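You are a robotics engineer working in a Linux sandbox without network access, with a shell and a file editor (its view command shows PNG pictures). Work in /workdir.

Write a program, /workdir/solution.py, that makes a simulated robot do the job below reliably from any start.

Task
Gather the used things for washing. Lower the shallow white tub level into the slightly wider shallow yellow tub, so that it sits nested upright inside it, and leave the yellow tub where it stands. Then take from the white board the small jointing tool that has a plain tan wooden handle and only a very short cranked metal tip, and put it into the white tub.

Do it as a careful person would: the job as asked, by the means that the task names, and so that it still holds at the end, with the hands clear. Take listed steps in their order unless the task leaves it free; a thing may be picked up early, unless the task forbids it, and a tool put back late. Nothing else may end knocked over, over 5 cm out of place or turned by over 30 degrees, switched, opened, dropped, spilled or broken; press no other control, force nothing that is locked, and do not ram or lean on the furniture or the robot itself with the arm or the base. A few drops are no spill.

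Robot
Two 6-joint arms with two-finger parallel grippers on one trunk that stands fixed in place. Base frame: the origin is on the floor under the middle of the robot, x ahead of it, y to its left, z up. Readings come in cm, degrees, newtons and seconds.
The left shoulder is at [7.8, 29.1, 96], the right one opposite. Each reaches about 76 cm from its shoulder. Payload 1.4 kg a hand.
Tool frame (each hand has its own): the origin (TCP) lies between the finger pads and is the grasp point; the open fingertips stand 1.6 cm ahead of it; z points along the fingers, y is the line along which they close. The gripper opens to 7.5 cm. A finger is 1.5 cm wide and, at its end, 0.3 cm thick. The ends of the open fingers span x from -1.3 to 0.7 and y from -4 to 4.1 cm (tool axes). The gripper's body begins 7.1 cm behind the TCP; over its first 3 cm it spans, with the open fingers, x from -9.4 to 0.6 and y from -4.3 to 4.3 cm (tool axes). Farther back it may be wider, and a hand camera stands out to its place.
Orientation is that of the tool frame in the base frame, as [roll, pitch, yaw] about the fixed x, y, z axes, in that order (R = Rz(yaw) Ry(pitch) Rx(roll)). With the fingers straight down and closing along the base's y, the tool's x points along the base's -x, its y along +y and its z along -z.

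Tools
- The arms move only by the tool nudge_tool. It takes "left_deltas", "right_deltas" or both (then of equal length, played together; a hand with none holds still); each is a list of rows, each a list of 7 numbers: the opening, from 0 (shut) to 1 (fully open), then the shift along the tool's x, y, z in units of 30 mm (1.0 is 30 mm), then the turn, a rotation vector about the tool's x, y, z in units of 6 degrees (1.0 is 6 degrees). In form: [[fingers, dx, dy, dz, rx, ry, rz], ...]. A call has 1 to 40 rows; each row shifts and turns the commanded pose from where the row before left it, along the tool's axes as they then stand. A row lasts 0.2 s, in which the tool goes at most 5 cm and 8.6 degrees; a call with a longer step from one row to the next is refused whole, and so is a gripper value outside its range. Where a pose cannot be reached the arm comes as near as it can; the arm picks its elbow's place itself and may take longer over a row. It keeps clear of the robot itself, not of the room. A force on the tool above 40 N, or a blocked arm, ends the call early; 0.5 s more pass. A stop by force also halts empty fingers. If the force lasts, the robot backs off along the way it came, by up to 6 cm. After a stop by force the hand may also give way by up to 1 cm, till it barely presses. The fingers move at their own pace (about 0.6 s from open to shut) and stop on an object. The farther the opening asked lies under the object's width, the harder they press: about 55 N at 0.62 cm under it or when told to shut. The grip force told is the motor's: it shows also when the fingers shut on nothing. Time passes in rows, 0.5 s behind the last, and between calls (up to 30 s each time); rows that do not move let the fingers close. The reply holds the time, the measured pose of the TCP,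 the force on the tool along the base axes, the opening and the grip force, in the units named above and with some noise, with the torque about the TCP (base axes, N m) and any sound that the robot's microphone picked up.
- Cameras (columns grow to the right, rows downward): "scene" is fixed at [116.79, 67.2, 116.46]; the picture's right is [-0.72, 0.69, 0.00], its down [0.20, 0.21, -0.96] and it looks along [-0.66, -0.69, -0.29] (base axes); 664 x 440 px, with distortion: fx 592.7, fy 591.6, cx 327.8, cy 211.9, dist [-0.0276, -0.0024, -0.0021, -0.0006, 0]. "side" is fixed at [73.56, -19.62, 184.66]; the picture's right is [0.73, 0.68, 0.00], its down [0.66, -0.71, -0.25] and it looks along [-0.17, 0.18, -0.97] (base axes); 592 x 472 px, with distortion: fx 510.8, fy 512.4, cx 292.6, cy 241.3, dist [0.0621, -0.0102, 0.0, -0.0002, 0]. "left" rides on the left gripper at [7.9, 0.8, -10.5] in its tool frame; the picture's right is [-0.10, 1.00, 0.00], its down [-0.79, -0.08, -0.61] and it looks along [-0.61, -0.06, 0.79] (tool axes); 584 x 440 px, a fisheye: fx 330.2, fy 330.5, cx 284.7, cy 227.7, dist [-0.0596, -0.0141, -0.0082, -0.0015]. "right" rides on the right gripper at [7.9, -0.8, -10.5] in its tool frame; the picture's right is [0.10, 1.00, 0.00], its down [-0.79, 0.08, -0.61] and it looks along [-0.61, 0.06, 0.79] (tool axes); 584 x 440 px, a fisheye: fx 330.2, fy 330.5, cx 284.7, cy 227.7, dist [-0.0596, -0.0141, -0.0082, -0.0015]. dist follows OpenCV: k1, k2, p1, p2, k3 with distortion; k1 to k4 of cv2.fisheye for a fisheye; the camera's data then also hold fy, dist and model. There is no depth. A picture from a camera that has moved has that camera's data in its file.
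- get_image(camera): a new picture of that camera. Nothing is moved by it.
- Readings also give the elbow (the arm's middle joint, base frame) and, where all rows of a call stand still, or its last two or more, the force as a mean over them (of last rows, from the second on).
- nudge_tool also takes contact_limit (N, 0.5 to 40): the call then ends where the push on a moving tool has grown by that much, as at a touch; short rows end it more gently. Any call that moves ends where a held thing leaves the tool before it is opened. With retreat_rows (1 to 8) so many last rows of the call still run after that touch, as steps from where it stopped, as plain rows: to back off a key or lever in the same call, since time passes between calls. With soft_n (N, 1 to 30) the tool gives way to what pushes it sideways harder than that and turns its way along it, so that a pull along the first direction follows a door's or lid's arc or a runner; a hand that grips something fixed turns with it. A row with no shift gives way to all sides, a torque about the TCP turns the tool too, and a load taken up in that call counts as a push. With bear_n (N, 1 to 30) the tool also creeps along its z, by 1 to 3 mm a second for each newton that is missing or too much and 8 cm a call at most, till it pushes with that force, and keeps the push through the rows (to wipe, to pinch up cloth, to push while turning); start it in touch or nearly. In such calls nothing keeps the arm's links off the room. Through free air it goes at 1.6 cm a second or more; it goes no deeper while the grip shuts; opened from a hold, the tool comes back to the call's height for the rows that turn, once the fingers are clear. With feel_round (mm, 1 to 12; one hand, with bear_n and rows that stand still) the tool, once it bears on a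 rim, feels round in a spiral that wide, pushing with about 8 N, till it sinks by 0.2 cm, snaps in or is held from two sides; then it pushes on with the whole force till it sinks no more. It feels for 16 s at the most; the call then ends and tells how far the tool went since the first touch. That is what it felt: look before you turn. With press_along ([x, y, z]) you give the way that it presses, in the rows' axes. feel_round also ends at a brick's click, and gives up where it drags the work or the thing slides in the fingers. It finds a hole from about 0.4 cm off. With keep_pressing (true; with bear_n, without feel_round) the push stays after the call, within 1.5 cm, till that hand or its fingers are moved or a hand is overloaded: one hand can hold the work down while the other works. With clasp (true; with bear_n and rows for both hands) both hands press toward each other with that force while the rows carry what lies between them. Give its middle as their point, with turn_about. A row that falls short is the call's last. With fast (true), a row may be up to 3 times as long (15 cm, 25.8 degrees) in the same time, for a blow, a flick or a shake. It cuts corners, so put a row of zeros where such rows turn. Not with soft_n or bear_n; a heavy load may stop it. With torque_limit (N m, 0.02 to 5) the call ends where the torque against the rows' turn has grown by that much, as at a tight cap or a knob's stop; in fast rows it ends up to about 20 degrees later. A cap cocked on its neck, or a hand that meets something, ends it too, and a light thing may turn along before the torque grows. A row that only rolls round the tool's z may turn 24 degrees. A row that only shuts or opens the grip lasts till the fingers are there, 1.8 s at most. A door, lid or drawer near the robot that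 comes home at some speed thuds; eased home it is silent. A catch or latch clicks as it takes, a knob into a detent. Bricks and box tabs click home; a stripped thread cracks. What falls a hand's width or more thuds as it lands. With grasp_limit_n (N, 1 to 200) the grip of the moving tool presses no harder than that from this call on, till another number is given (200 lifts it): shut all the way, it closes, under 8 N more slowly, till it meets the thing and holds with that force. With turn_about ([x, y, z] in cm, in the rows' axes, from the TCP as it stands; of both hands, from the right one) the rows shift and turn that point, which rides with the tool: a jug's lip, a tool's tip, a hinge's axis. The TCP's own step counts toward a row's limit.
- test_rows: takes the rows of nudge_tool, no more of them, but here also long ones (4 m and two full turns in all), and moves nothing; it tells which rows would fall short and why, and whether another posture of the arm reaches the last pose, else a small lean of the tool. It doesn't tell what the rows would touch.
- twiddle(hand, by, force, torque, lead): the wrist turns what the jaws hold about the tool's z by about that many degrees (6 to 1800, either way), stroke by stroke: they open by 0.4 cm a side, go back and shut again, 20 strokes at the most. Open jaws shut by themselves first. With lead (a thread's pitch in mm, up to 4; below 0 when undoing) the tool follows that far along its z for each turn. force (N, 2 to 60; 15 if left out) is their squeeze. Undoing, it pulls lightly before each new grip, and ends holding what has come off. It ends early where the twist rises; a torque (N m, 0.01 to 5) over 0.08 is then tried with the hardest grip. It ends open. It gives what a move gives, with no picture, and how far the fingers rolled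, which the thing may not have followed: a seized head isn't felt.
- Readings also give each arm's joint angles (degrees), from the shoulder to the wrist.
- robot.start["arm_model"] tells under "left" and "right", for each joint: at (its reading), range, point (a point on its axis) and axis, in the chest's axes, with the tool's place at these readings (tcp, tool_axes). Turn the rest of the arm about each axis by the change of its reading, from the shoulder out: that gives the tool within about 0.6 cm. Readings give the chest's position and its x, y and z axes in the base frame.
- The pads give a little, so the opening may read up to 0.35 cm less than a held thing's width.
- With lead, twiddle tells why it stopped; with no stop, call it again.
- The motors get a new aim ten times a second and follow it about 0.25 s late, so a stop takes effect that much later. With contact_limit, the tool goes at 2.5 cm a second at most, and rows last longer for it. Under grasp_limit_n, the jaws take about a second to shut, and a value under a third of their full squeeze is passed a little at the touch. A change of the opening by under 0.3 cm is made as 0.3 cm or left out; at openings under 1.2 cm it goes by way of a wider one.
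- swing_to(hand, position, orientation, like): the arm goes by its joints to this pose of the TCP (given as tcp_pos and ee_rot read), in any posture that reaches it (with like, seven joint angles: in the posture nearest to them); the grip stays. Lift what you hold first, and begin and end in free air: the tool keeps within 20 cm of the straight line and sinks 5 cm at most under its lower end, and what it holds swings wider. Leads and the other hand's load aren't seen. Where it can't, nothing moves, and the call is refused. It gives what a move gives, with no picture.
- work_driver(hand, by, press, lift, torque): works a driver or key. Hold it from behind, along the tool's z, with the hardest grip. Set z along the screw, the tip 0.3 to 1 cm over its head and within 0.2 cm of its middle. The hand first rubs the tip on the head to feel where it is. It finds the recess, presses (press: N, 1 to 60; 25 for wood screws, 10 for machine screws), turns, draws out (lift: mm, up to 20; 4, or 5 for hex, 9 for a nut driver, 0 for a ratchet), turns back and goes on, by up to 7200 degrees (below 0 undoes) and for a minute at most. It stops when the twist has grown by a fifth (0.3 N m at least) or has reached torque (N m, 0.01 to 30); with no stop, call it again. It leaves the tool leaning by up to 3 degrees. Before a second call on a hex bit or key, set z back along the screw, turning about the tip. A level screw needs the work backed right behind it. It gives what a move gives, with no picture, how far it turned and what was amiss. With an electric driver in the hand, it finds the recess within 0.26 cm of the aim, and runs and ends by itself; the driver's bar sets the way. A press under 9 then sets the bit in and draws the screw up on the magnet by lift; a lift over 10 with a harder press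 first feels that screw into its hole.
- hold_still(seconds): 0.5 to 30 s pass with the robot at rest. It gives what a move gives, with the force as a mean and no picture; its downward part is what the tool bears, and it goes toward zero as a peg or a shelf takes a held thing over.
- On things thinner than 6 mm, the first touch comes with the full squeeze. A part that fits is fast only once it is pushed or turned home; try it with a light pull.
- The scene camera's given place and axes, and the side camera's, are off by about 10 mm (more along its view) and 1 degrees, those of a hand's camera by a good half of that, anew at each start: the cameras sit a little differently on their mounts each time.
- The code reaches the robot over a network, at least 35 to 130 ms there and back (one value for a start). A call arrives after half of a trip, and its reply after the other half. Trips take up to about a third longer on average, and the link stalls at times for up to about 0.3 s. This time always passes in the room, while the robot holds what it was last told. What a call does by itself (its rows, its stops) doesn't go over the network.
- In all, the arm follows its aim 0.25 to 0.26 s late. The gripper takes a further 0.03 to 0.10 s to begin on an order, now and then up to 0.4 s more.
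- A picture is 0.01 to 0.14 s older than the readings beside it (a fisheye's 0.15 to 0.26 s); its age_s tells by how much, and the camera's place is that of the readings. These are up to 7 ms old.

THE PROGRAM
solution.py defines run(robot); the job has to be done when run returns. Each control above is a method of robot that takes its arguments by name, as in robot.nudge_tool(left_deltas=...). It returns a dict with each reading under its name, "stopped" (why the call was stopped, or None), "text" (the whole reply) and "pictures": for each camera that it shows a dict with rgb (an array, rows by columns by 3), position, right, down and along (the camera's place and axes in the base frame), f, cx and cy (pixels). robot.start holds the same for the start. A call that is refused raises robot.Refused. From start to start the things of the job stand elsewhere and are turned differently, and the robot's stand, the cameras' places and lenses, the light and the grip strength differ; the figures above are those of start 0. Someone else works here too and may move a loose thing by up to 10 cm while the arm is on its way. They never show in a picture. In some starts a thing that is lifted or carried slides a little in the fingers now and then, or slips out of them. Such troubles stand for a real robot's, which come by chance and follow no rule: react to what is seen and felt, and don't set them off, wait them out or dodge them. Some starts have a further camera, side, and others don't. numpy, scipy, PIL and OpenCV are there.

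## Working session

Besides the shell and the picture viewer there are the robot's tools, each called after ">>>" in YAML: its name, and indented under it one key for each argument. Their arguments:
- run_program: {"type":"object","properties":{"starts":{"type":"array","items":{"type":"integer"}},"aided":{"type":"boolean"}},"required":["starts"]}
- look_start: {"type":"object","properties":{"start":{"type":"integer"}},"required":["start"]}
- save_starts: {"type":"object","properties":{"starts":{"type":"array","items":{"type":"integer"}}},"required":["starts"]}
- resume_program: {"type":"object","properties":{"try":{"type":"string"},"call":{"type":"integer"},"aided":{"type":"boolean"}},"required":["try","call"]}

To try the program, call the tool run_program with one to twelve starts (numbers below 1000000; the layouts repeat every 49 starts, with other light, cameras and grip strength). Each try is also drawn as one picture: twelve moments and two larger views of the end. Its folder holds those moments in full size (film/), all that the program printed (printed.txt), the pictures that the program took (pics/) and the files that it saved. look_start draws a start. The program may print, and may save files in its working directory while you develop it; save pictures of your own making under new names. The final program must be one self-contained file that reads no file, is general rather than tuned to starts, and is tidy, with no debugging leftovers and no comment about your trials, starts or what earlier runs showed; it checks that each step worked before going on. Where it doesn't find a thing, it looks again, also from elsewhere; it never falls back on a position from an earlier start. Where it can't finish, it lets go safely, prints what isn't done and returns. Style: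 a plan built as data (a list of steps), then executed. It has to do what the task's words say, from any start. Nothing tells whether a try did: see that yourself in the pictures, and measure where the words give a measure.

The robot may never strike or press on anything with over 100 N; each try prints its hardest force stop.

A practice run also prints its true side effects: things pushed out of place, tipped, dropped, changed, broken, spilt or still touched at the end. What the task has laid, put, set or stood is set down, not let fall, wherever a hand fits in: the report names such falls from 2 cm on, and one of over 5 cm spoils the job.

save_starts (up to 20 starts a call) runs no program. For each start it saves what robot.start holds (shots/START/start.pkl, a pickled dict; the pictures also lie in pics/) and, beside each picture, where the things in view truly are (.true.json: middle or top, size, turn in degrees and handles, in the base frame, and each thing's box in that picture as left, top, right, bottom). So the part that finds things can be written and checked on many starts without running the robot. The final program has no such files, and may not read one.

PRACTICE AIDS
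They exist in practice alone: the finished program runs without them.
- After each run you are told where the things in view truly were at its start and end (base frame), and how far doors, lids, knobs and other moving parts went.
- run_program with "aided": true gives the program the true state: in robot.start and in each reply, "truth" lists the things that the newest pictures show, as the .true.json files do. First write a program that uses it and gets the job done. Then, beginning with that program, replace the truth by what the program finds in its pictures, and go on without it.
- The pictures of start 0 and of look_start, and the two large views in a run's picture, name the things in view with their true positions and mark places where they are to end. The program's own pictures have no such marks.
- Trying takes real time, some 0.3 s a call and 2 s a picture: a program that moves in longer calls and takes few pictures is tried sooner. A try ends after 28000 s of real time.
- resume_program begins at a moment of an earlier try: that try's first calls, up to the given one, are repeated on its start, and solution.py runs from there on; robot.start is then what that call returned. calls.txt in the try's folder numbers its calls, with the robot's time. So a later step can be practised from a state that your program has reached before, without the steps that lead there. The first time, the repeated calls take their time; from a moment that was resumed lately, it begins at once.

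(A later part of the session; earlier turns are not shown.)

```bash
cd /workdir && ls && wc -l src/*.py && cat build.sh dbg.sh sb.sh
```

```text
__pycache__
build.sh
cam.py
dbg.sh
e1.py
e10.py
e11.py
e12.py
e13.py
e2.py
e3.py
e4.py
e5.py
e6.py
e7.py
e8.py
e9.py
ed.py
exp1.py
exp2.py
exp_common.py
f1.py
f2.py
far.py
far2.py
fb.py
fb.sh
fing0.py
j1.py
j2.py
j3.py
j4.py
j5.py
j6.py
j7.py
j8.py
j9.py
k0.py
k1.py
kin.py
lib.py
mm.py
mont.py
my
pics
r1.py
r2.py
r3.py
r4.py
r5.py
reach.py
refine.py
runs
sb.sh
shots
show.py
solution.py
src
src_c4
start0
t1.py
t10.py
t11.py
t12.py
t2.py
t3.py
t4.py
t5.py
t6.py
t7.py
t8.py
t9.py
tab.py
tab2.py
top.py
tubfit0.py
x_drop.py
z.py
z1.py
    8 src/00_head.py
  110 src/10_geometry.py
  178 src/20_shapes.py
  175 src/30_view.py
  251 src/40_finding.py
   73 src/50_linkage.py
  163 src/60_planning.py
  110 src/70_hand.py
  363 src/80_job.py
   64 src/90_debug.py
 1495 total
#!/bin/sh
if [ "$1" = final ]; then cat src/[0-8]*.py > solution.py; else cat src/*.py > solution.py; fi
python -m py_compile solution.py && wc -l solution.py
#!/bin/sh
# dbg.sh RUN [from-pattern] : compact log
sed -n "/${2:-==}/,\$p" runs/$1/debug.txt | awk '/^      err/{printf " err%s",substr($0,10);next} /^      held/{printf " H%s",substr($0,11);next} {printf "\n%s",$0}' | sed 's/  */ /g; s/\[ /[/g; s/ \]/]/g; s/ F \[[^]]*\]//; s/margins/m/; s/\.\([] ]\)/\1/g; s/score/sc/' | cut -c1-${3:-170}; echo
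#!/bin/sh
./dbg.sh $1 "==" ${4:-125} | grep -v "^ plan [0-9]\{3,\}" | grep -B${2:-7} -m${3:-3} SETBACK | sed 's/ g [0-9.]*//; s/ of [0-9]* / /; s/ like//'
```

```bash
cd /workdir && cat src/80_job.py
```

```text
# ---------------------------------------------------------------- the job

CLEAR_Z = BENCH_Z + 11.0        # hands travel above this height
SURVEY = [(0, 41, 96, 12), (0, 53, 100, 38), (-28, 42, 96, 14), (24, 42, 96, 14), (-24, 53, 100, 38), (20, 53, 100, 38),
          (0, 26, 98, 5), (-55, 40, 96, 14), (-40, 26, 98, 5)]       # angle, distance, height, lean
HELD_WIDTH = {WHITE.name: (0.2, 1.1), JOINTER.name: (1.8, 2.9)}
OUT_OF_REACH = 60.0             # no grip that costs more is tried


class Job:
    """The hands, what is known of the things, and the steps of the plan."""

    def __init__(self, robot):
        self.robot = robot
        readings = dict(robot.start)
        self.hands = [Hand(robot, readings, side) for side in ("right", "left")]
        self.fixed_cameras = [name for name in ("side", "scene") if name in readings["pictures"]]
        self.hand = self.hands[0]
        self.known = {}         # a thing's name: its latest sighting
        self.grasp = None       # the latest grip's plan
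        self.held = None        # the carried thing's sighting, in the tool frame
        self.source = None      # the tool's pose where the carried thing was taken
        self.bare_yellow = None  # the whiteness of the yellow tub's inside
        self.empty_tub = None   # the look of the nested tub's inside before the jointer goes in
        self.first_sight = None  # the view and the sighting with which the jointer was found on the board

    def pose_of(self, shape):
        return self.known[shape.name].pose

    def distance(self, point):
        return min(hand.linkage.distance(point) for hand in self.hands)

    # -- looking

    def fixed_views(self):
        for name in self.fixed_cameras:
            yield View(self.robot.get_image(camera=name)["pictures"][name])

    def survey_views(self):
        for hand in self.hands:
            self.use(hand)
            hand.opening = FULL_OPENING
            for post in SURVEY:
                hand.travel(hand.outpost(*post), CLEAR_Z)
                yield hand.look()

    def close_view(self, point):
        """A picture of a point from the hand that can come nearest to it."""
        (_, pose), hand = min(((hand.vantage(point, CLEAR_Z), hand) for hand in self.hands), key=lambda pair: pair[0][0])
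        self.use(hand)
        hand.opening = FULL_OPENING
        hand.travel(pose, CLEAR_Z)
        return hand.look()

    def locate(self, shape, height, views):
        """Go through views until one shows the thing, at about that height, and a close look bears it out."""
        for view in views:
            found = search(view, shape, np.array([50.0, 0.0, height]), 60.0)
            if found and self.distance(found.middle) < 85.0:
                point = found.middle * [1, 1, 0] + Z * height
                view = self.close_view(point)
                found = search(view, shape, point, 12.0)
                if found and found.merit > 0.48:
                    self.known[shape.name] = found
                    return view
        raise Setback(f"can't find the {shape.name}")

    def is_other_tool(self, handle):
        """Whether a handle already lay there, away from the jointer, when that was first found."""
        view, jointer = self.first_sight
        if norm(handle(HANDLE.middle) - jointer.middle) < 4.5:
            return False
        before = fit(view, HANDLE, handle, 0.6, 2.5)
        return before.score > 0.42 and before.seen > 0.4

    def recover_jointer(self):
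        """Look round the place where the jointer was lost. True once two looks agree on where it lies."""
        lost, heading = self.known[JOINTER.name].middle * [1, 1, 0] + Z * JOINTER_Z, self.pose_of(JOINTER).R[:, 0]
        places, sightings = [lost, *(lost + 11.0 * toward(np.arange(180, -180, -60.0)))], []
        while places and len(sightings) < 8:
            place = places.pop(0)
            found = search_fallen(self.close_view(place), place, heading, self.is_other_tool)
            if found:
                sightings.append(found)
                alike = sorted((s for s in sightings if norm(s.middle - found.middle) < 3.0), key=lambda s: -s.merit)
                if len(alike) == 1:
                    places.insert(0, found.middle * [1, 1, 0] + [-2.0, 3.0, JOINTER_Z])
                elif alike[0].merit + alike[1].merit > 0.92:
                    self.known[JOINTER.name] = alike[0]
                    return True
        return False

    def observe(self, shape, view=None):
        """Measure a thing anew with the working hand's camera; returns how far that moves it."""
        view, last = view or self.hand.look(), self.known[shape.name]
        found = follow(view, last)
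        if not found or found.merit < 0.58:
            rival = search(view, last.shape, last.middle, 15.0)
            if rival and (not found or rival.merit > found.merit + 0.01 * norm(rival.middle - last.middle)):
                found = rival
        if not found:
            raise Setback(f"the {shape.name} isn't in sight where it was")
        self.known[shape.name] = found
        return norm(found.middle - last.middle)

    def look_into_nest(self):
        """Measure the pair of tubs, always from the same place; returns the look of the inside."""
        place = self.pose_of(YELLOW).raised(SEATED).p
        view = self.close_view(place)
        found = search(view, NEST, place, 9.0)
        if not found or (whiteness(view, found.pose) or 0.0) < self.bare_yellow + 0.2:
            raise Setback("the white tub isn't seen in the yellow one")
        self.known[NEST.name] = found
        return inside_of(view, found.pose)

    def inspect_load(self):
        """Measure how the carried thing sits in the hand; returns the view, with that thing covered."""
        self.check_grip()
        view, tool = self.hand.look(), self.hand.pose
        found = follow_held(view, self.held, tool)
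        if not found:
            raise Setback(f"the {self.held.shape.name} isn't seen in the hand")
        self.held = Sighting(found.shape, tool.inverse() @ found.pose)
        view.cover(found.shape, found.pose)
        return view

    # -- handling

    def park(self, hand):
        rest = hand.outpost(40, 25, 102, 5)
        if norm(hand.pose.p - rest.p) > 4.0:
            hand.travel(rest, CLEAR_Z)

    def use(self, hand):
        """Make this the working hand, with the other out of its way."""
        if hand is not self.hand:
            self.park(self.hand)
        self.hand = hand

    def grip_on(self, shape):
        """The tool's pose for the planned grip: on the thing as last seen, and leaning as planned."""
        pose = self.pose_of(shape)
        return Pose(pose(self.grasp.grip.p), pose.levelled().R @ self.grasp.grip.R)

    def stand_off(self, shape, planner, other):
        """Plan a grip on a thing with regard to another, and look from near by. True if it is where it was."""
        found = self.known[shape.name]
        level = Sighting(found.shape, Pose(found.middle, found.pose.levelled().R) @ Pose(-found.shape.middle))
        plans = [(planner(hand.linkage, level, self.pose_of(other).levelled()), hand) for hand in self.hands]
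        self.grasp, hand = min(plans, key=lambda pair: pair[0].cost)
        if self.grasp.cost > OUT_OF_REACH:
            raise Setback(f"the {shape.name} is out of reach")
        self.use(hand)
        hand.opening = FULL_OPENING
        hand.travel(standoff(self.grip_on(shape)), CLEAR_Z)
        return self.observe(shape) < 1.5

    def close_in(self, shape):
        """Bring the open fingers round a thing, measuring it anew at each stop. False if it has been moved."""
        hand = self.hand
        hand.opening = self.grasp.opening
        for station, tolerance in ((hover, 0.5), (lambda pose: pose, 0.35)):
            for _ in range(3):
                self.check(hand.settle(station(self.grip_on(shape)), pace=1.2))
                if self.observe(shape) > 2.0:
                    hand.move(hover(hand.pose), pace=1.5)
                    return False
                miss = hand.pose.inverse()(station(self.grip_on(shape)).p)
                if abs(miss * [0.6, 1.0, 1.0]).max() < tolerance:
                    break
        return True

    def take(self, shape, planner, other):
        if not any(self.stand_off(shape, planner, other) and self.close_in(shape) for _ in range(6)):
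            raise Setback(f"the {shape.name} is seen elsewhere each time")
        hand, found = self.hand, self.known[shape.name]
        in_hand = self.grasp.squared.inverse()
        if shape is JOINTER:
            in_hand = hand.pose.inverse() @ found.pose @ self.grasp.grip @ in_hand
        self.source, self.held = hand.pose, Sighting(found.shape, in_hand)
        hand.set_opening(0.0)
        self.check_grip()

    @staticmethod
    def check(stopped):
        if stopped:
            raise Setback(stopped)

    def check_grip(self):
        least, most = HELD_WIDTH[self.held.shape.name]
        if not least < self.hand.width < most:
            raise Setback(f"the fingers don't hold the {self.held.shape.name}")

    def carry(self, *goals, pace=2.0):
        self.check(self.hand.move(*goals, pace=pace))
        self.check_grip()

    def line_up(self, target, tool_goal):
        """Bring the load over its target, measuring both anew after each move."""
        for attempt in range(6):
            self.check(self.hand.settle(tool_goal(), pace=1.2))
            self.observe(target, self.inspect_load())
            if norm(tool_goal().p - self.hand.pose.p) < 0.3 + 0.08 * attempt:
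                return
        raise Setback(f"can't line up with the {target.name}")

    def release(self, play):
        """Open by a little, and draw the fingers off along their length."""
        hand = self.hand
        self.known[self.held.shape.name], self.held = Sighting(self.held.shape, hand.pose @ self.held.pose), None
        hand.set_opening(min(hand.width + play, FULL_OPENING))
        clear = hand.pose.shifted(-2.5 * hand.pose.R[:, 2]).raised(0.5)
        hand.move(clear, clear.raised(3.0), pace=1.0)

    def let_go(self):
        """After a setback: put back what the hand still holds, and lift it clear."""
        hand, back = self.hand, self.source
        if self.held and hand.width > 0.15:
            rise = excess(hand.pose.p[2], back.p[2]) + 7.0 * (norm((hand.pose.p - back.p)[:2]) > 3.0)
            hand.move(hand.pose.raised(back.p[2] + rise - hand.pose.p[2]), hand.linkage.leaned(back.raised(rise)),
                      back.raised(2.0), pace=2.0)
            hand.settle(back.raised(0.2), pace=0.8)
        if self.held:
            self.release(1.5)
        if hand.lowest() < CLEAR_Z:
            hand.move(hover(hand.pose), pace=1.5)

    # -- steps

    def clear_hands(self):
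        for hand in self.hands:
            self.park(hand)

    def find_tubs(self):
        overviews = list(self.fixed_views())
        view = self.locate(YELLOW, BENCH_Z + YELLOW.height, chain(overviews, self.survey_views()))
        self.bare_yellow = whiteness(view, self.pose_of(YELLOW)) or 0.6
        self.locate(WHITE, BENCH_Z + WHITE.height, chain(overviews, self.survey_views()))

    def fetch_tub(self):
        if self.distance(self.pose_of(WHITE).p) > EASY_REACH:
            self.take(WHITE, plan_fetch, YELLOW)
            hand, tool = self.hand, self.hand.pose
            shift = plan_drawing(hand.linkage, tool, tool @ self.held.pose, self.pose_of(YELLOW))
            self.source = tool.shifted(shift)
            self.carry(tool.shifted(shift / 3).raised(0.8), self.source.raised(0.8), pace=1.2)
            self.check(hand.settle(self.source, pace=0.8))
            self.release(2.0)
            self.known[WHITE.name] = Sighting(WHITE, Pose(self.pose_of(WHITE).p))

    def pick_tub(self):
        self.take(WHITE, plan_tub, YELLOW)
        self.carry(self.hand.linkage.eased(self.hand.pose.raised(3.0), 2.0))
        self.inspect_load()

    def tool_over_yellow(self, height=TUB_HOVER, turn=0.0):
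        """The tool's pose that holds the white tub on the yellow one's axis."""
        white, yellow = self.hand.pose @ self.held.pose, self.pose_of(YELLOW)
        R = aligning(white.R[:, 2], yellow.R[:, 2]) @ about(white.R[:, 2], turn) @ white.R
        return Pose(yellow(Z * height), R) @ self.held.pose.inverse()

    def nest_tub(self):
        hand = self.hand
        above = self.tool_over_yellow(TUB_HOVER + 1.4, self.grasp.swing)
        self.carry(hand.linkage.eased(hand.pose.raised(above.p[2] + 0.5 - hand.pose.p[2])), above)
        self.observe(YELLOW, self.inspect_load())
        self.line_up(YELLOW, self.tool_over_yellow)
        depth = -Fingers(hand.width).lowest(self.held.pose.inverse())
        self.check(hand.settle(self.tool_over_yellow(np.clip(depth - 0.5, SEATED, SEATED + 1.4)), pace=0.6))
        self.release(1.0)

    def check_nest(self):
        self.empty_tub = self.look_into_nest()

    def find_jointer(self):
        if not (self.first_sight and self.recover_jointer()):
            self.first_sight = self.locate(JOINTER, JOINTER_Z, self.survey_views()), self.known[JOINTER.name]

    def pick_jointer(self):
        self.take(JOINTER, plan_jointer, NEST)
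        hand = self.hand
        self.carry(hand.pose.raised(2.0), hand.linkage.leaned(hand.pose.raised(4.0)))
        self.inspect_load()
        if self.held.shape is HANDLE:
            handle = hand.pose @ self.held.pose
            found = with_crank(hand.look(), handle, handle.R[:, 0])
            self.held = Sighting(found.shape, hand.pose.inverse() @ found.pose)

    def lay_jointer(self):
        hand = self.hand
        laid = plan_laying(hand.linkage, self.held.shape, self.held.pose.inverse(), self.pose_of(NEST))

        def tool_at(height):
            return self.pose_of(NEST) @ laid.raised(height) @ self.held.pose.inverse()

        above = tool_at(9.0)
        short = np.interp(above.R[2, 2], [-0.77, -0.35], [1.0, 7.0])        # a flat hand sees the tub only from before it
        above = above.shifted(-short * toward(bearing(above.R[:, 2])))
        above = above.raised(excess(self.pose_of(NEST).p[2] + 9.0, above.p[2]))
        lifted = hand.pose.raised(4.0)
        halfway = lifted.blend(above, 0.5)
        bow = np.clip(58.0 - hand.linkage.distance(halfway.p), 0.0, 6.0)    # keeps the way off the bench's near edge
        halfway = halfway.shifted(bow * toward(bearing(halfway.p - hand.linkage.base)))
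        self.carry(*map(hand.linkage.leaned, (lifted, halfway, above)))
        self.observe(NEST, self.inspect_load())
        self.line_up(NEST, lambda: tool_at(6.8))
        self.check(hand.settle(tool_at(0.1), pace=0.8))
        self.release(1.4)

    def check_jointer(self):
        if changed_share(self.empty_tub, self.look_into_nest()) < 0.25:
            raise Setback("the white tub still looks empty")


@dataclass
class Step:
    aim: str            # the part of the task that the step serves
    name: str
    action: object
    fallback: str       # the step to go on with after a setback
    tries: int = 6      # so many setbacks in this step end the job


NESTING = "nest the white tub in the yellow one"
GATHERING = "put the jointer into the white tub"
PLAN = [
    Step(NESTING, "clear the view", Job.clear_hands, fallback="clear the view"),
    Step(NESTING, "find the tubs", Job.find_tubs, fallback="clear the view", tries=3),
    Step(NESTING, "draw the white tub within easy reach", Job.fetch_tub, fallback="clear the view"),
    Step(NESTING, "pick up the white tub", Job.pick_tub, fallback="clear the view"),
    Step(NESTING, "lower it into the yellow tub", Job.nest_tub, fallback="see that it is nested"),
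    Step(NESTING, "see that it is nested", Job.check_nest, fallback="clear the view"),
    Step(GATHERING, "find the jointer", Job.find_jointer, fallback="find the jointer", tries=3),
    Step(GATHERING, "pick up the jointer", Job.pick_jointer, fallback="find the jointer"),
    Step(GATHERING, "lay it into the white tub", Job.lay_jointer, fallback="see that it lies in the tub"),
    Step(GATHERING, "see that it lies in the tub", Job.check_jointer, fallback="find the jointer"),
]


def attempt(job, name, action):
    """Do one step; False if it did not work out."""
    try:
        action(job)
    except (Setback, job.robot.Refused) as why:
        print(f"Setback in '{name}': {why}")
        return False
    return True


def run(robot):
    job, names = Job(robot), [step.name for step in PLAN]
    at, tries_left = 0, {step.name: step.tries for step in PLAN}
    while at < len(PLAN) and tries_left[names[at]]:
        step = PLAN[at]
        if attempt(job, step.name, step.action):
            at += 1
        else:
            attempt(job, "let go", Job.let_go)
            tries_left[step.name] -= 1
            at = names.index(step.fallback)
    attempt(job, "take the hands clear", Job.clear_hands)
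    undone = dict.fromkeys(step.aim for step in PLAN[at:])
    print("Not done: " + "; ".join(undone) if undone else "Done: the tubs are nested and the jointer lies in the white one.")
```

```bash
cd /workdir && cat src/60_planning.py src/70_hand.py src/50_linkage.py
```

```text
# ---------------------------------------------------------------- choosing grips and set-down poses

RIM_DEPTH = 2.5         # how far the fingertips reach down the white tub's wall
RIM_OPENING = 4.5
FETCH_DEPTH = 1.5       # the same two for a pinch that only draws a far tub nearer
FETCH_OPENING = 6.2
EASY_REACH = 68.5       # a tub that is farther from the arm's base is drawn nearer first
RIM_SLANT = 12.0        # at this slant the outer fingertip lies against the wall under the bead
TUB_HOVER = 8.0         # height of the carried tub's rim over the yellow one's
LYING_DEPTH = 2.5       # how far the jointer's middle lies under the rim when its butt rests in the tub


@dataclass
class Grasp:
    cost: float
    grip: Pose              # the tool in the thing's frame
    opening: float
    squared: Pose           # the same after the fingers have shut and turned the thing square to them
    swing: float = 0.0      # the turn about the vertical on the way to the target


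def tip_advance(depth, lean):
    """How far along the fingers the TCP lies past a point that their tips are to pass by this depth."""
    lean = np.radians(lean)
    return (depth - 0.45 * abs(np.sin(lean))) / np.cos(lean) - Fingers.TIP


def standoff(grip):
    """From here the hand's camera has the thing that the grip is to take in full view."""
    return grip.shifted(12.0 * unit(0.9 * Z - grip.R @ Fingers.GAZE))


def hover(grip):
    """Just clear of the thing, straight up between the fingers' faces."""
    across = grip.R[..., 1]
    return grip.shifted(3.3 * unit(Z - across * across[..., 2:]))


def rim_grip(heading, side, lean, skew, depth=RIM_DEPTH):
    """The tool's pose in a tub's frame that pinches the wall on its left (1) or right (-1).

    With a skew the fingers meet the wall askew and swing the tub square to them as they shut.
    """
    R = about(Z, skew) @ about(X, -side * RIM_SLANT) @ about(Y, -lean) @ FINGERS_DOWN
    wall = np.multiply.outer(side, Y) * (WHITE.rim - 0.25) - Z * depth / 2
    return Pose(R=about(Z, heading)) @ Pose(wall + R[..., 2] * tip_advance(depth / 2, lean)[..., None], R)


def bump_into(yellow, *tools):
    """How deep the hand would come into the room round the yellow tub at these poses."""
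    balls = Fingers(FETCH_OPENING).balls
    return sum(excess(YELLOW.overlap(yellow.inverse() @ tool, balls, 2.5)) for tool in tools)


def plan_fetch(linkage, white, yellow):
    """A shallow pinch on the near side of the white tub's rim, which reaches farthest."""
    def cost(side, lean, skew, heading):
        grip = white.pose @ rim_grip(heading, np.sign(side), lean, skew, FETCH_DEPTH)
        strain = linkage.strain(grip) + linkage.strain(hover(grip))
        bump = bump_into(yellow, grip, standoff(grip), grip.shifted(-5.0 * toward(bearing(white.middle - linkage.base))))
        return 5 * strain + 3 * bump + ((lean - 25) / 25) ** 2 + (skew / 25) ** 2

    (side, lean, skew, heading), least = cheapest(cost, (-1, 1), (0, 60), (-36, 36), (-150, 150))
    grip, squared = (rim_grip(heading, np.sign(side), lean, angle, FETCH_DEPTH) for angle in (skew, 0.0))
    return Grasp(least, grip, FETCH_OPENING, squared)


def plan_drawing(linkage, tool, white, yellow):
    """The shift that brings the pinched white tub well within reach and keeps it and the hand off the yellow one."""
    def cost(angle, length):
        shift = toward(angle + bearing(linkage.base - white.p)) * length[:, None]
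        far = excess(linkage.distance(white.p + shift), EASY_REACH - 5.0)
        close = sum(excess(WHITE.rim + YELLOW.rim + 5.0, np.linalg.norm(white.p + t * shift - yellow.p, axis=1))
                    for t in (0.5, 1.0))
        return (far / 2) ** 2 + close ** 2 + 3 * bump_into(yellow, tool.shifted(shift / 2), tool.shifted(shift)) + length / 10

    (angle, length), _ = cheapest(cost, (-60, 60), (3, 18))
    return toward(angle + bearing(linkage.base - white.p)) * length


def plan_tub(linkage, white, yellow):
    """A grip on the white tub's rim with which the arm can also lower it into the yellow one."""
    def cost(side, lean, skew, take, give):
        grip = white.pose @ rim_grip(take, np.sign(side), lean, skew)
        seat = yellow @ rim_grip(give, np.sign(side), lean, 0 * skew)
        strain = sum(linkage.strain(pose) for pose in (grip, hover(grip), seat, seat.raised(TUB_HOVER)))
        bump = bump_into(yellow, grip, standoff(grip))
        twist = sum((wrapped(heading - bearing(tub.p - linkage.base)) / 70) ** 2
                    for heading, tub in ((take, white.pose), (give, yellow)))
        return 2 * strain + 3 * bump + twist + ((lean - 25) / 25) ** 2 + (skew / 15) ** 2

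    (side, lean, skew, take, give), least = cheapest(cost, (-1, 1), (0, 52), (-20, 20), (-150, 150), (-150, 150))
    side = np.sign(side)
    return Grasp(least, rim_grip(take, side, lean, skew), RIM_OPENING, rim_grip(take, side, lean, 0.0), give - take - skew)


def handle_opening(tilt, skew):
    """A hand that tilts round the handle opens less, or its lower finger would meet the board early."""
    return 2 * Jointer.RADIUS + np.interp(abs(tilt), [5, 25], [2.8, 1.0]) + 0.055 * abs(skew)


def handle_grip(station, lean, tilt, facing, skew):
    """The tool's pose in the jointer's frame that holds its handle, facing the crank (1) or the butt (-1)."""
    R = about(Z, skew) @ about(X, tilt) @ about(Z, 90 - 90 * facing) @ about(Y, -lean) @ FINGERS_DOWN
    slant = np.radians(abs(tilt))
    depth = np.minimum(0.9, (Jointer.RADIUS - (Jointer.RADIUS + 0.3) * np.sin(slant)) / np.cos(slant))
    return Pose(np.multiply.outer(station, X) + R[..., 2] * tip_advance(depth, lean)[..., None], R)


LAYING_RANGES = (-180, 180), (25, 65), (-90, 90), (-3, 4), (-4, 4)


def laid_in_tub(shape, grip, heading, rise, roll, along, across):
    """The jointer's pose in the tub's frame, butt down and as low as it and the hand that holds it can go."""
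    R = about(Y, -rise) @ about(X, roll)
    offset = np.multiply.outer(along, X) + np.multiply.outer(across, Y)
    pose = Pose(R=about(Z, heading)) @ Pose(offset - R @ shape.middle, R)
    fingers = Fingers(2 * Jointer.RADIUS + 1.2).balls
    return pose.raised(np.maximum(WHITE.overlap(pose, shape.balls, 0.5), WHITE.overlap(pose @ grip, fingers, 0.4) + 0.3))


def laying_cost(linkage, shape, grip, tub, *laying):
    pose = laid_in_tub(shape, grip, *laying)
    tool = tub @ pose @ grip
    drop = pose(shape.middle)[..., 2] + LYING_DEPTH
    twist = (wrapped(bearing(tool.R[..., 1]) - 90 - bearing(tub.p - linkage.base)) / 90) ** 2
    strain = linkage.strain(tool) + linkage.strain(tool.raised(7.0))
    overhang = excess(np.linalg.norm(pose(shape.crank[2] / 2)[..., :2], axis=-1), 2.5)
    return drop + 3 * excess(drop, 1.6) + 0.3 * (overhang ** 2 + twist) + 1.5 * strain


def shove(tub, tool):
    """How far the hand at this pose would push the pair of tubs aside."""
    balls = Fingers(5.0).balls
    x, y, z = np.moveaxis((tub.inverse() @ tool)(balls[:, :3]), -1, 0)
    beside = YELLOW.rim + YELLOW.slope * np.minimum(z + SEATED, 0.0) - np.hypot(x, y)
    return excess(np.minimum(beside, -z) + balls[:, 3] + 1.5).max(-1)


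def plan_jointer(linkage, jointer, tub):
    """A grip on the jointer's handle with which the arm can also lay it into the tub."""
    def cost(station, lean, tilt, facing, skew, *laying):
        grip, squared = (handle_grip(station, lean, tilt, np.sign(facing), angle) for angle in (skew, 0 * skew))
        tool = jointer.pose @ grip
        strain = linkage.strain(tool) + linkage.strain(hover(tool))
        bump = sum(shove(tub, pose) for pose in (tool, hover(tool), standoff(tool).shifted((tool.p - standoff(tool).p) / 3)))
        balls = tool(Fingers.WRIST_BALLS[:, :3])[..., 2] - Fingers.WRIST_BALLS[:, 3]
        bump += 2 * excess(jointer.middle[2], balls.min(-1)) + excess(lean, 44) / 8
        awkward = (tilt / 20) ** 2 + ((station - 6.5) / 3) ** 2 + ((lean - 20) / 30) ** 2 + (facing < 0) + abs(skew) / 2.5
        return 4 * strain + 0.3 * awkward + 1.5 * bump + laying_cost(linkage, jointer.shape, squared, tub, *laying)

    ranges = (3, 9.2), (-20, 58), (-38, 38), (-0.5, 1), (-40, 40), *LAYING_RANGES
    (station, lean, tilt, facing, skew, *_), least = cheapest(cost, *ranges)
    grip, squared = (handle_grip(station, lean, tilt, np.sign(facing), angle) for angle in (skew, 0.0))
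    return Grasp(least, grip, handle_opening(tilt, skew), squared)


def plan_laying(linkage, shape, grip, tub):
    """The jointer's pose in the tub's frame for a grip as it has turned out."""
    laying, _ = cheapest(lambda *laying: laying_cost(linkage, shape, grip, tub, *laying), *LAYING_RANGES)
    return laid_in_tub(shape, grip, *laying)


# ---------------------------------------------------------------- moving a hand

FULL_OPENING = 7.5
TOO_FAR = "the arm can't reach that far"


class Setback(Exception):
    """A step did not work out; the text says why."""


class Hand:
    """One arm with its gripper and its camera."""

    def __init__(self, robot, readings, side):
        self.robot, self.readings, self.side = robot, readings, side
        self.linkage = Linkage(readings["arm_model"][side], np.array(readings["chest position"]))
        self.opening = FULL_OPENING
        self.lead = np.zeros(6)         # by how much each joint's command is ahead of it
        view = View(readings["pictures"][side])
        self.mount = fit(view, Fingers(self.width), self.pose, 0.6, 0.4).pose.inverse() @ view.camera

    @property
    def pose(self):
        turn = Rotation.from_euler("xyz", self.readings[self.side + "_ee_rot"], degrees=True)
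        return Pose(self.readings[self.side + "_tcp_pos"], turn.as_matrix())

    @property
    def width(self):
        return self.readings[self.side + "_width"]

    def play(self, steps, **limits):
        """Play rows of shifts and turns, and come to rest. Returns why they were stopped, if they were."""
        rows = [[self.opening / FULL_OPENING, *map(float, step)] for step in [*steps, np.zeros(6), np.zeros(6)]]
        for first in range(0, len(rows), 40):
            reply = self.robot.nudge_tool(**{self.side + "_deltas": rows[first:first + 40]}, **limits)
            self.readings.update(reply)
            if reply["stopped"] or "out of reach" in reply["text"]:
                return reply["stopped"] or TOO_FAR
        return None

    def move(self, *goals, pace=2.5, **limits):
        """Go by straight lines through the goals, by at most pace cm a row."""
        arm, (*_, before, goal) = self.linkage, (self.pose, *goals)
        last_turns = arm.joints(goal) - arm.joints(goal.blend(before, min(1.0, 3.0 / (0.01 + goal.gap(before)[0]))))
        lead = arm.stiction(goal) * np.clip(last_turns / 0.15, -1, 1)
        steps, at = [], arm.turned(self.pose, self.lead)
        for aim in (*goals[:-1], arm.turned(goal, lead)):
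            distance, angle = at.gap(aim)
            path = at.blend(aim, np.linspace(0, 1, int(max(distance, angle / 2) / pace) + 2))
            hops = path[:-1].inverse() @ path[1:]
            steps.extend(np.c_[hops.p / 3, rotvec_of(hops.R) / 6])
            at = aim
        stopped = self.play(steps, **limits)
        lead = 0.0 if stopped else lead + arm.joints(goal) - arm.joints(self.pose)
        self.lead = np.clip(lead, -arm.stiction(goal), arm.stiction(goal))
        return None if stopped == TOO_FAR and norm(goal.p - self.pose.p) < 1.2 else stopped

    def settle(self, goal, tolerance=0.25, **options):
        """Move, and make up for what the soft joints leave short."""
        for _ in range(3):
            stopped = self.move(goal, **options)
            distance, angle = self.pose.gap(goal)
            if stopped or (distance < tolerance and angle < 5 * tolerance):
                break
        return stopped

    def set_opening(self, opening):
        self.opening = opening
        self.play([np.zeros(6)] * 2)

    def look(self):
        view = View(self.robot.get_image(camera=self.side)["pictures"][self.side], self.pose @ self.mount)
        view.cover(Fingers(self.width), self.pose)
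        return view

    def outpost(self, angle, distance, height, lean):
        """A pose that faces away from the arm's base, at an angle that counts toward the arm's own side."""
        heading = angle if self.side == "left" else -angle
        return Pose(self.linkage.base + toward(heading) * distance + Z * height,
                    about(Z, heading) @ about(Y, -lean) @ FINGERS_DOWN)

    def vantage(self, point, floor):
        """Cost and pose from which the camera looks down on a point from close by."""
        lens, fingers = self.mount.p, Fingers(FULL_OPENING)

        def pose_at(lean, distance, turn):
            R = about(Z, bearing(point - self.linkage.base) + turn) @ about(Y, -lean) @ FINGERS_DOWN
            return Pose(point - R @ lens - distance[..., None] * (R @ unit([-0.39, 0.0, 0.92])), R)

        def cost(lean, distance, turn):
            pose = pose_at(lean, distance, turn)
            low = excess(floor, fingers.lowest(pose))
            return self.linkage.strain(pose) + low ** 2 + ((lean - 8) / 25) ** 2 + ((distance - 25) / 12) ** 2 + (turn / 40) ** 2

        best, least = cheapest(cost, (0, 45), (22, 50), (-60, 60))
        return least, pose_at(*best[:, None])[0]

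    def lowest(self):
        return Fingers(self.width).lowest(self.pose)

    def travel(self, goal, floor):
        """Go to a pose by a way on which no part of the hand is lower than the floor, but at its ends."""
        def lifted(pose):
            return self.linkage.eased(pose.raised(excess(floor, Fingers(self.width).lowest(pose))), 3.0)

        if norm(goal.p - self.pose.p) < 1.0:
            return self.move(goal)
        return self.move(lifted(self.pose), lifted(self.pose.blend(goal, 0.5)), lifted(goal), goal, pace=3.5)


# ---------------------------------------------------------------- what an arm can reach

class Linkage:
    """An arm's joint angles for poses of its tool, with the elbow up."""
    JOINTS = [0, 1, 3, 4, 5, 6]

    def __init__(self, model, chest):
        points, axes = np.array(model["point"]) + chest, np.array(model["axis"])
        tool = Pose(np.array(model["tcp"]) + chest, np.transpose(model["tool_axes"]))
        fingers, out = tool.R[:, 2], unit(np.cross(axes[1], Z))
        wrist = points[6] + fingers * ((points[5] - points[6]) @ fingers)
        self.base, self.wrist = points[0] * [1, 1, 0], tool.inverse()(wrist)
        chain = (np.array([points[1], points[3], points[4], wrist]) - self.base) @ (out + 1j * Z)
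        self.shoulder, self.links = chain[0], abs(np.diff(chain))
        self.low, self.high = np.array(model["range"])[self.JOINTS].T
        self.now = np.array(model["at"])[self.JOINTS]
        pitch = np.cross(out, Z)
        self.signs = np.sign((axes[self.JOINTS] * [Z, pitch, pitch, pitch, out, fingers]).sum(1))
        self.zero = self._angles(tool)[0]

    def _angles(self, pose):
        upper, fore, hand = self.links
        wrist, fingers = pose(self.wrist) - self.base, pose.R[..., 2]
        out = toward(bearing(wrist))
        plane = out + 1j * Z
        dip = np.angle((fingers * plane).sum(-1))
        span = (wrist * plane).sum(-1) - hand * np.exp(1j * dip) - self.shoulder
        elbow = -np.arccos(np.clip((abs(span) ** 2 - upper ** 2 - fore ** 2) / (2 * upper * fore), -1, 1))
        lift = np.angle(span / (upper + fore * np.exp(1j * elbow)))
        sway = np.arcsin(np.clip((fingers * np.cross(Z, out)).sum(-1), -1, 1))
        under = out * np.sin(dip)[..., None] - Z * np.cos(dip)[..., None]
        roll = np.arctan2((np.cross(under, pose.R[..., 0]) * fingers).sum(-1), (under * pose.R[..., 0]).sum(-1))
        angles = np.degrees(np.stack([np.radians(bearing(wrist)), lift, elbow, dip - lift - elbow, sway, roll], -1))
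        return angles, upper + fore - abs(span)

    def distance(self, points):
        return np.linalg.norm((points - self.base)[..., :2], axis=-1)

    def joints(self, pose):
        return self.now + self.signs * wrapped(self._angles(pose)[0] - self.zero)

    def turned(self, pose, angles):
        """The tool's pose after the joints have turned by small angles."""
        probe = 0.01 * np.eye(6)
        rates = (self.joints(Pose(pose.p + probe[:, :3], spin(probe[:, 3:]) @ pose.R)) - self.joints(pose)) / 0.01
        change = np.linalg.lstsq(rates.T, angles, rcond=1e-3)[0]
        return Pose(pose.p + change[:3], spin(change[3:]) @ pose.R)

    def stiction(self, pose):
        """By how many degrees each joint's command must lead it before it follows."""
        return np.array([0.2, 0.015 * self.distance(pose.p), 0.4, 0.4, 0.3, 0.3])

    def margins(self, pose):
        """The length that the arm has to spare, and the least angle left to a joint's end."""
        joints = self.joints(pose)
        return self._angles(pose)[1], np.minimum(joints - self.low, self.high - joints).min(-1)

    def eased(self, pose, most=5.0):
        """The pose drawn toward the arm's base, by so much at most, where it would stretch the arm."""
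        return pose.shifted(-toward(bearing(pose.p - self.base)) * min(most, excess(3.0, self.margins(pose)[0])))

    def leaned(self, pose):
        """The pose with the wrist leaning back toward the arm's base, where it would stretch the arm."""
        angles = np.arange(0, 36, 2.0)
        poses = Pose(np.tile(pose.p, (len(angles), 1)), about(np.cross(toward(bearing(pose.p - self.base)), Z), angles) @ pose.R)
        return poses[np.argmin(self.strain(poses) + angles / 100)]

    def strain(self, pose):
        """0 for an easy pose, 1 at the edge of what is safe to ask for, and steeply more beyond."""
        spare, angle = self.margins(pose)
        return (excess(4.0, spare) / 3.0) ** 4 + (excess(12.0, angle) / 8.0) ** 4
```

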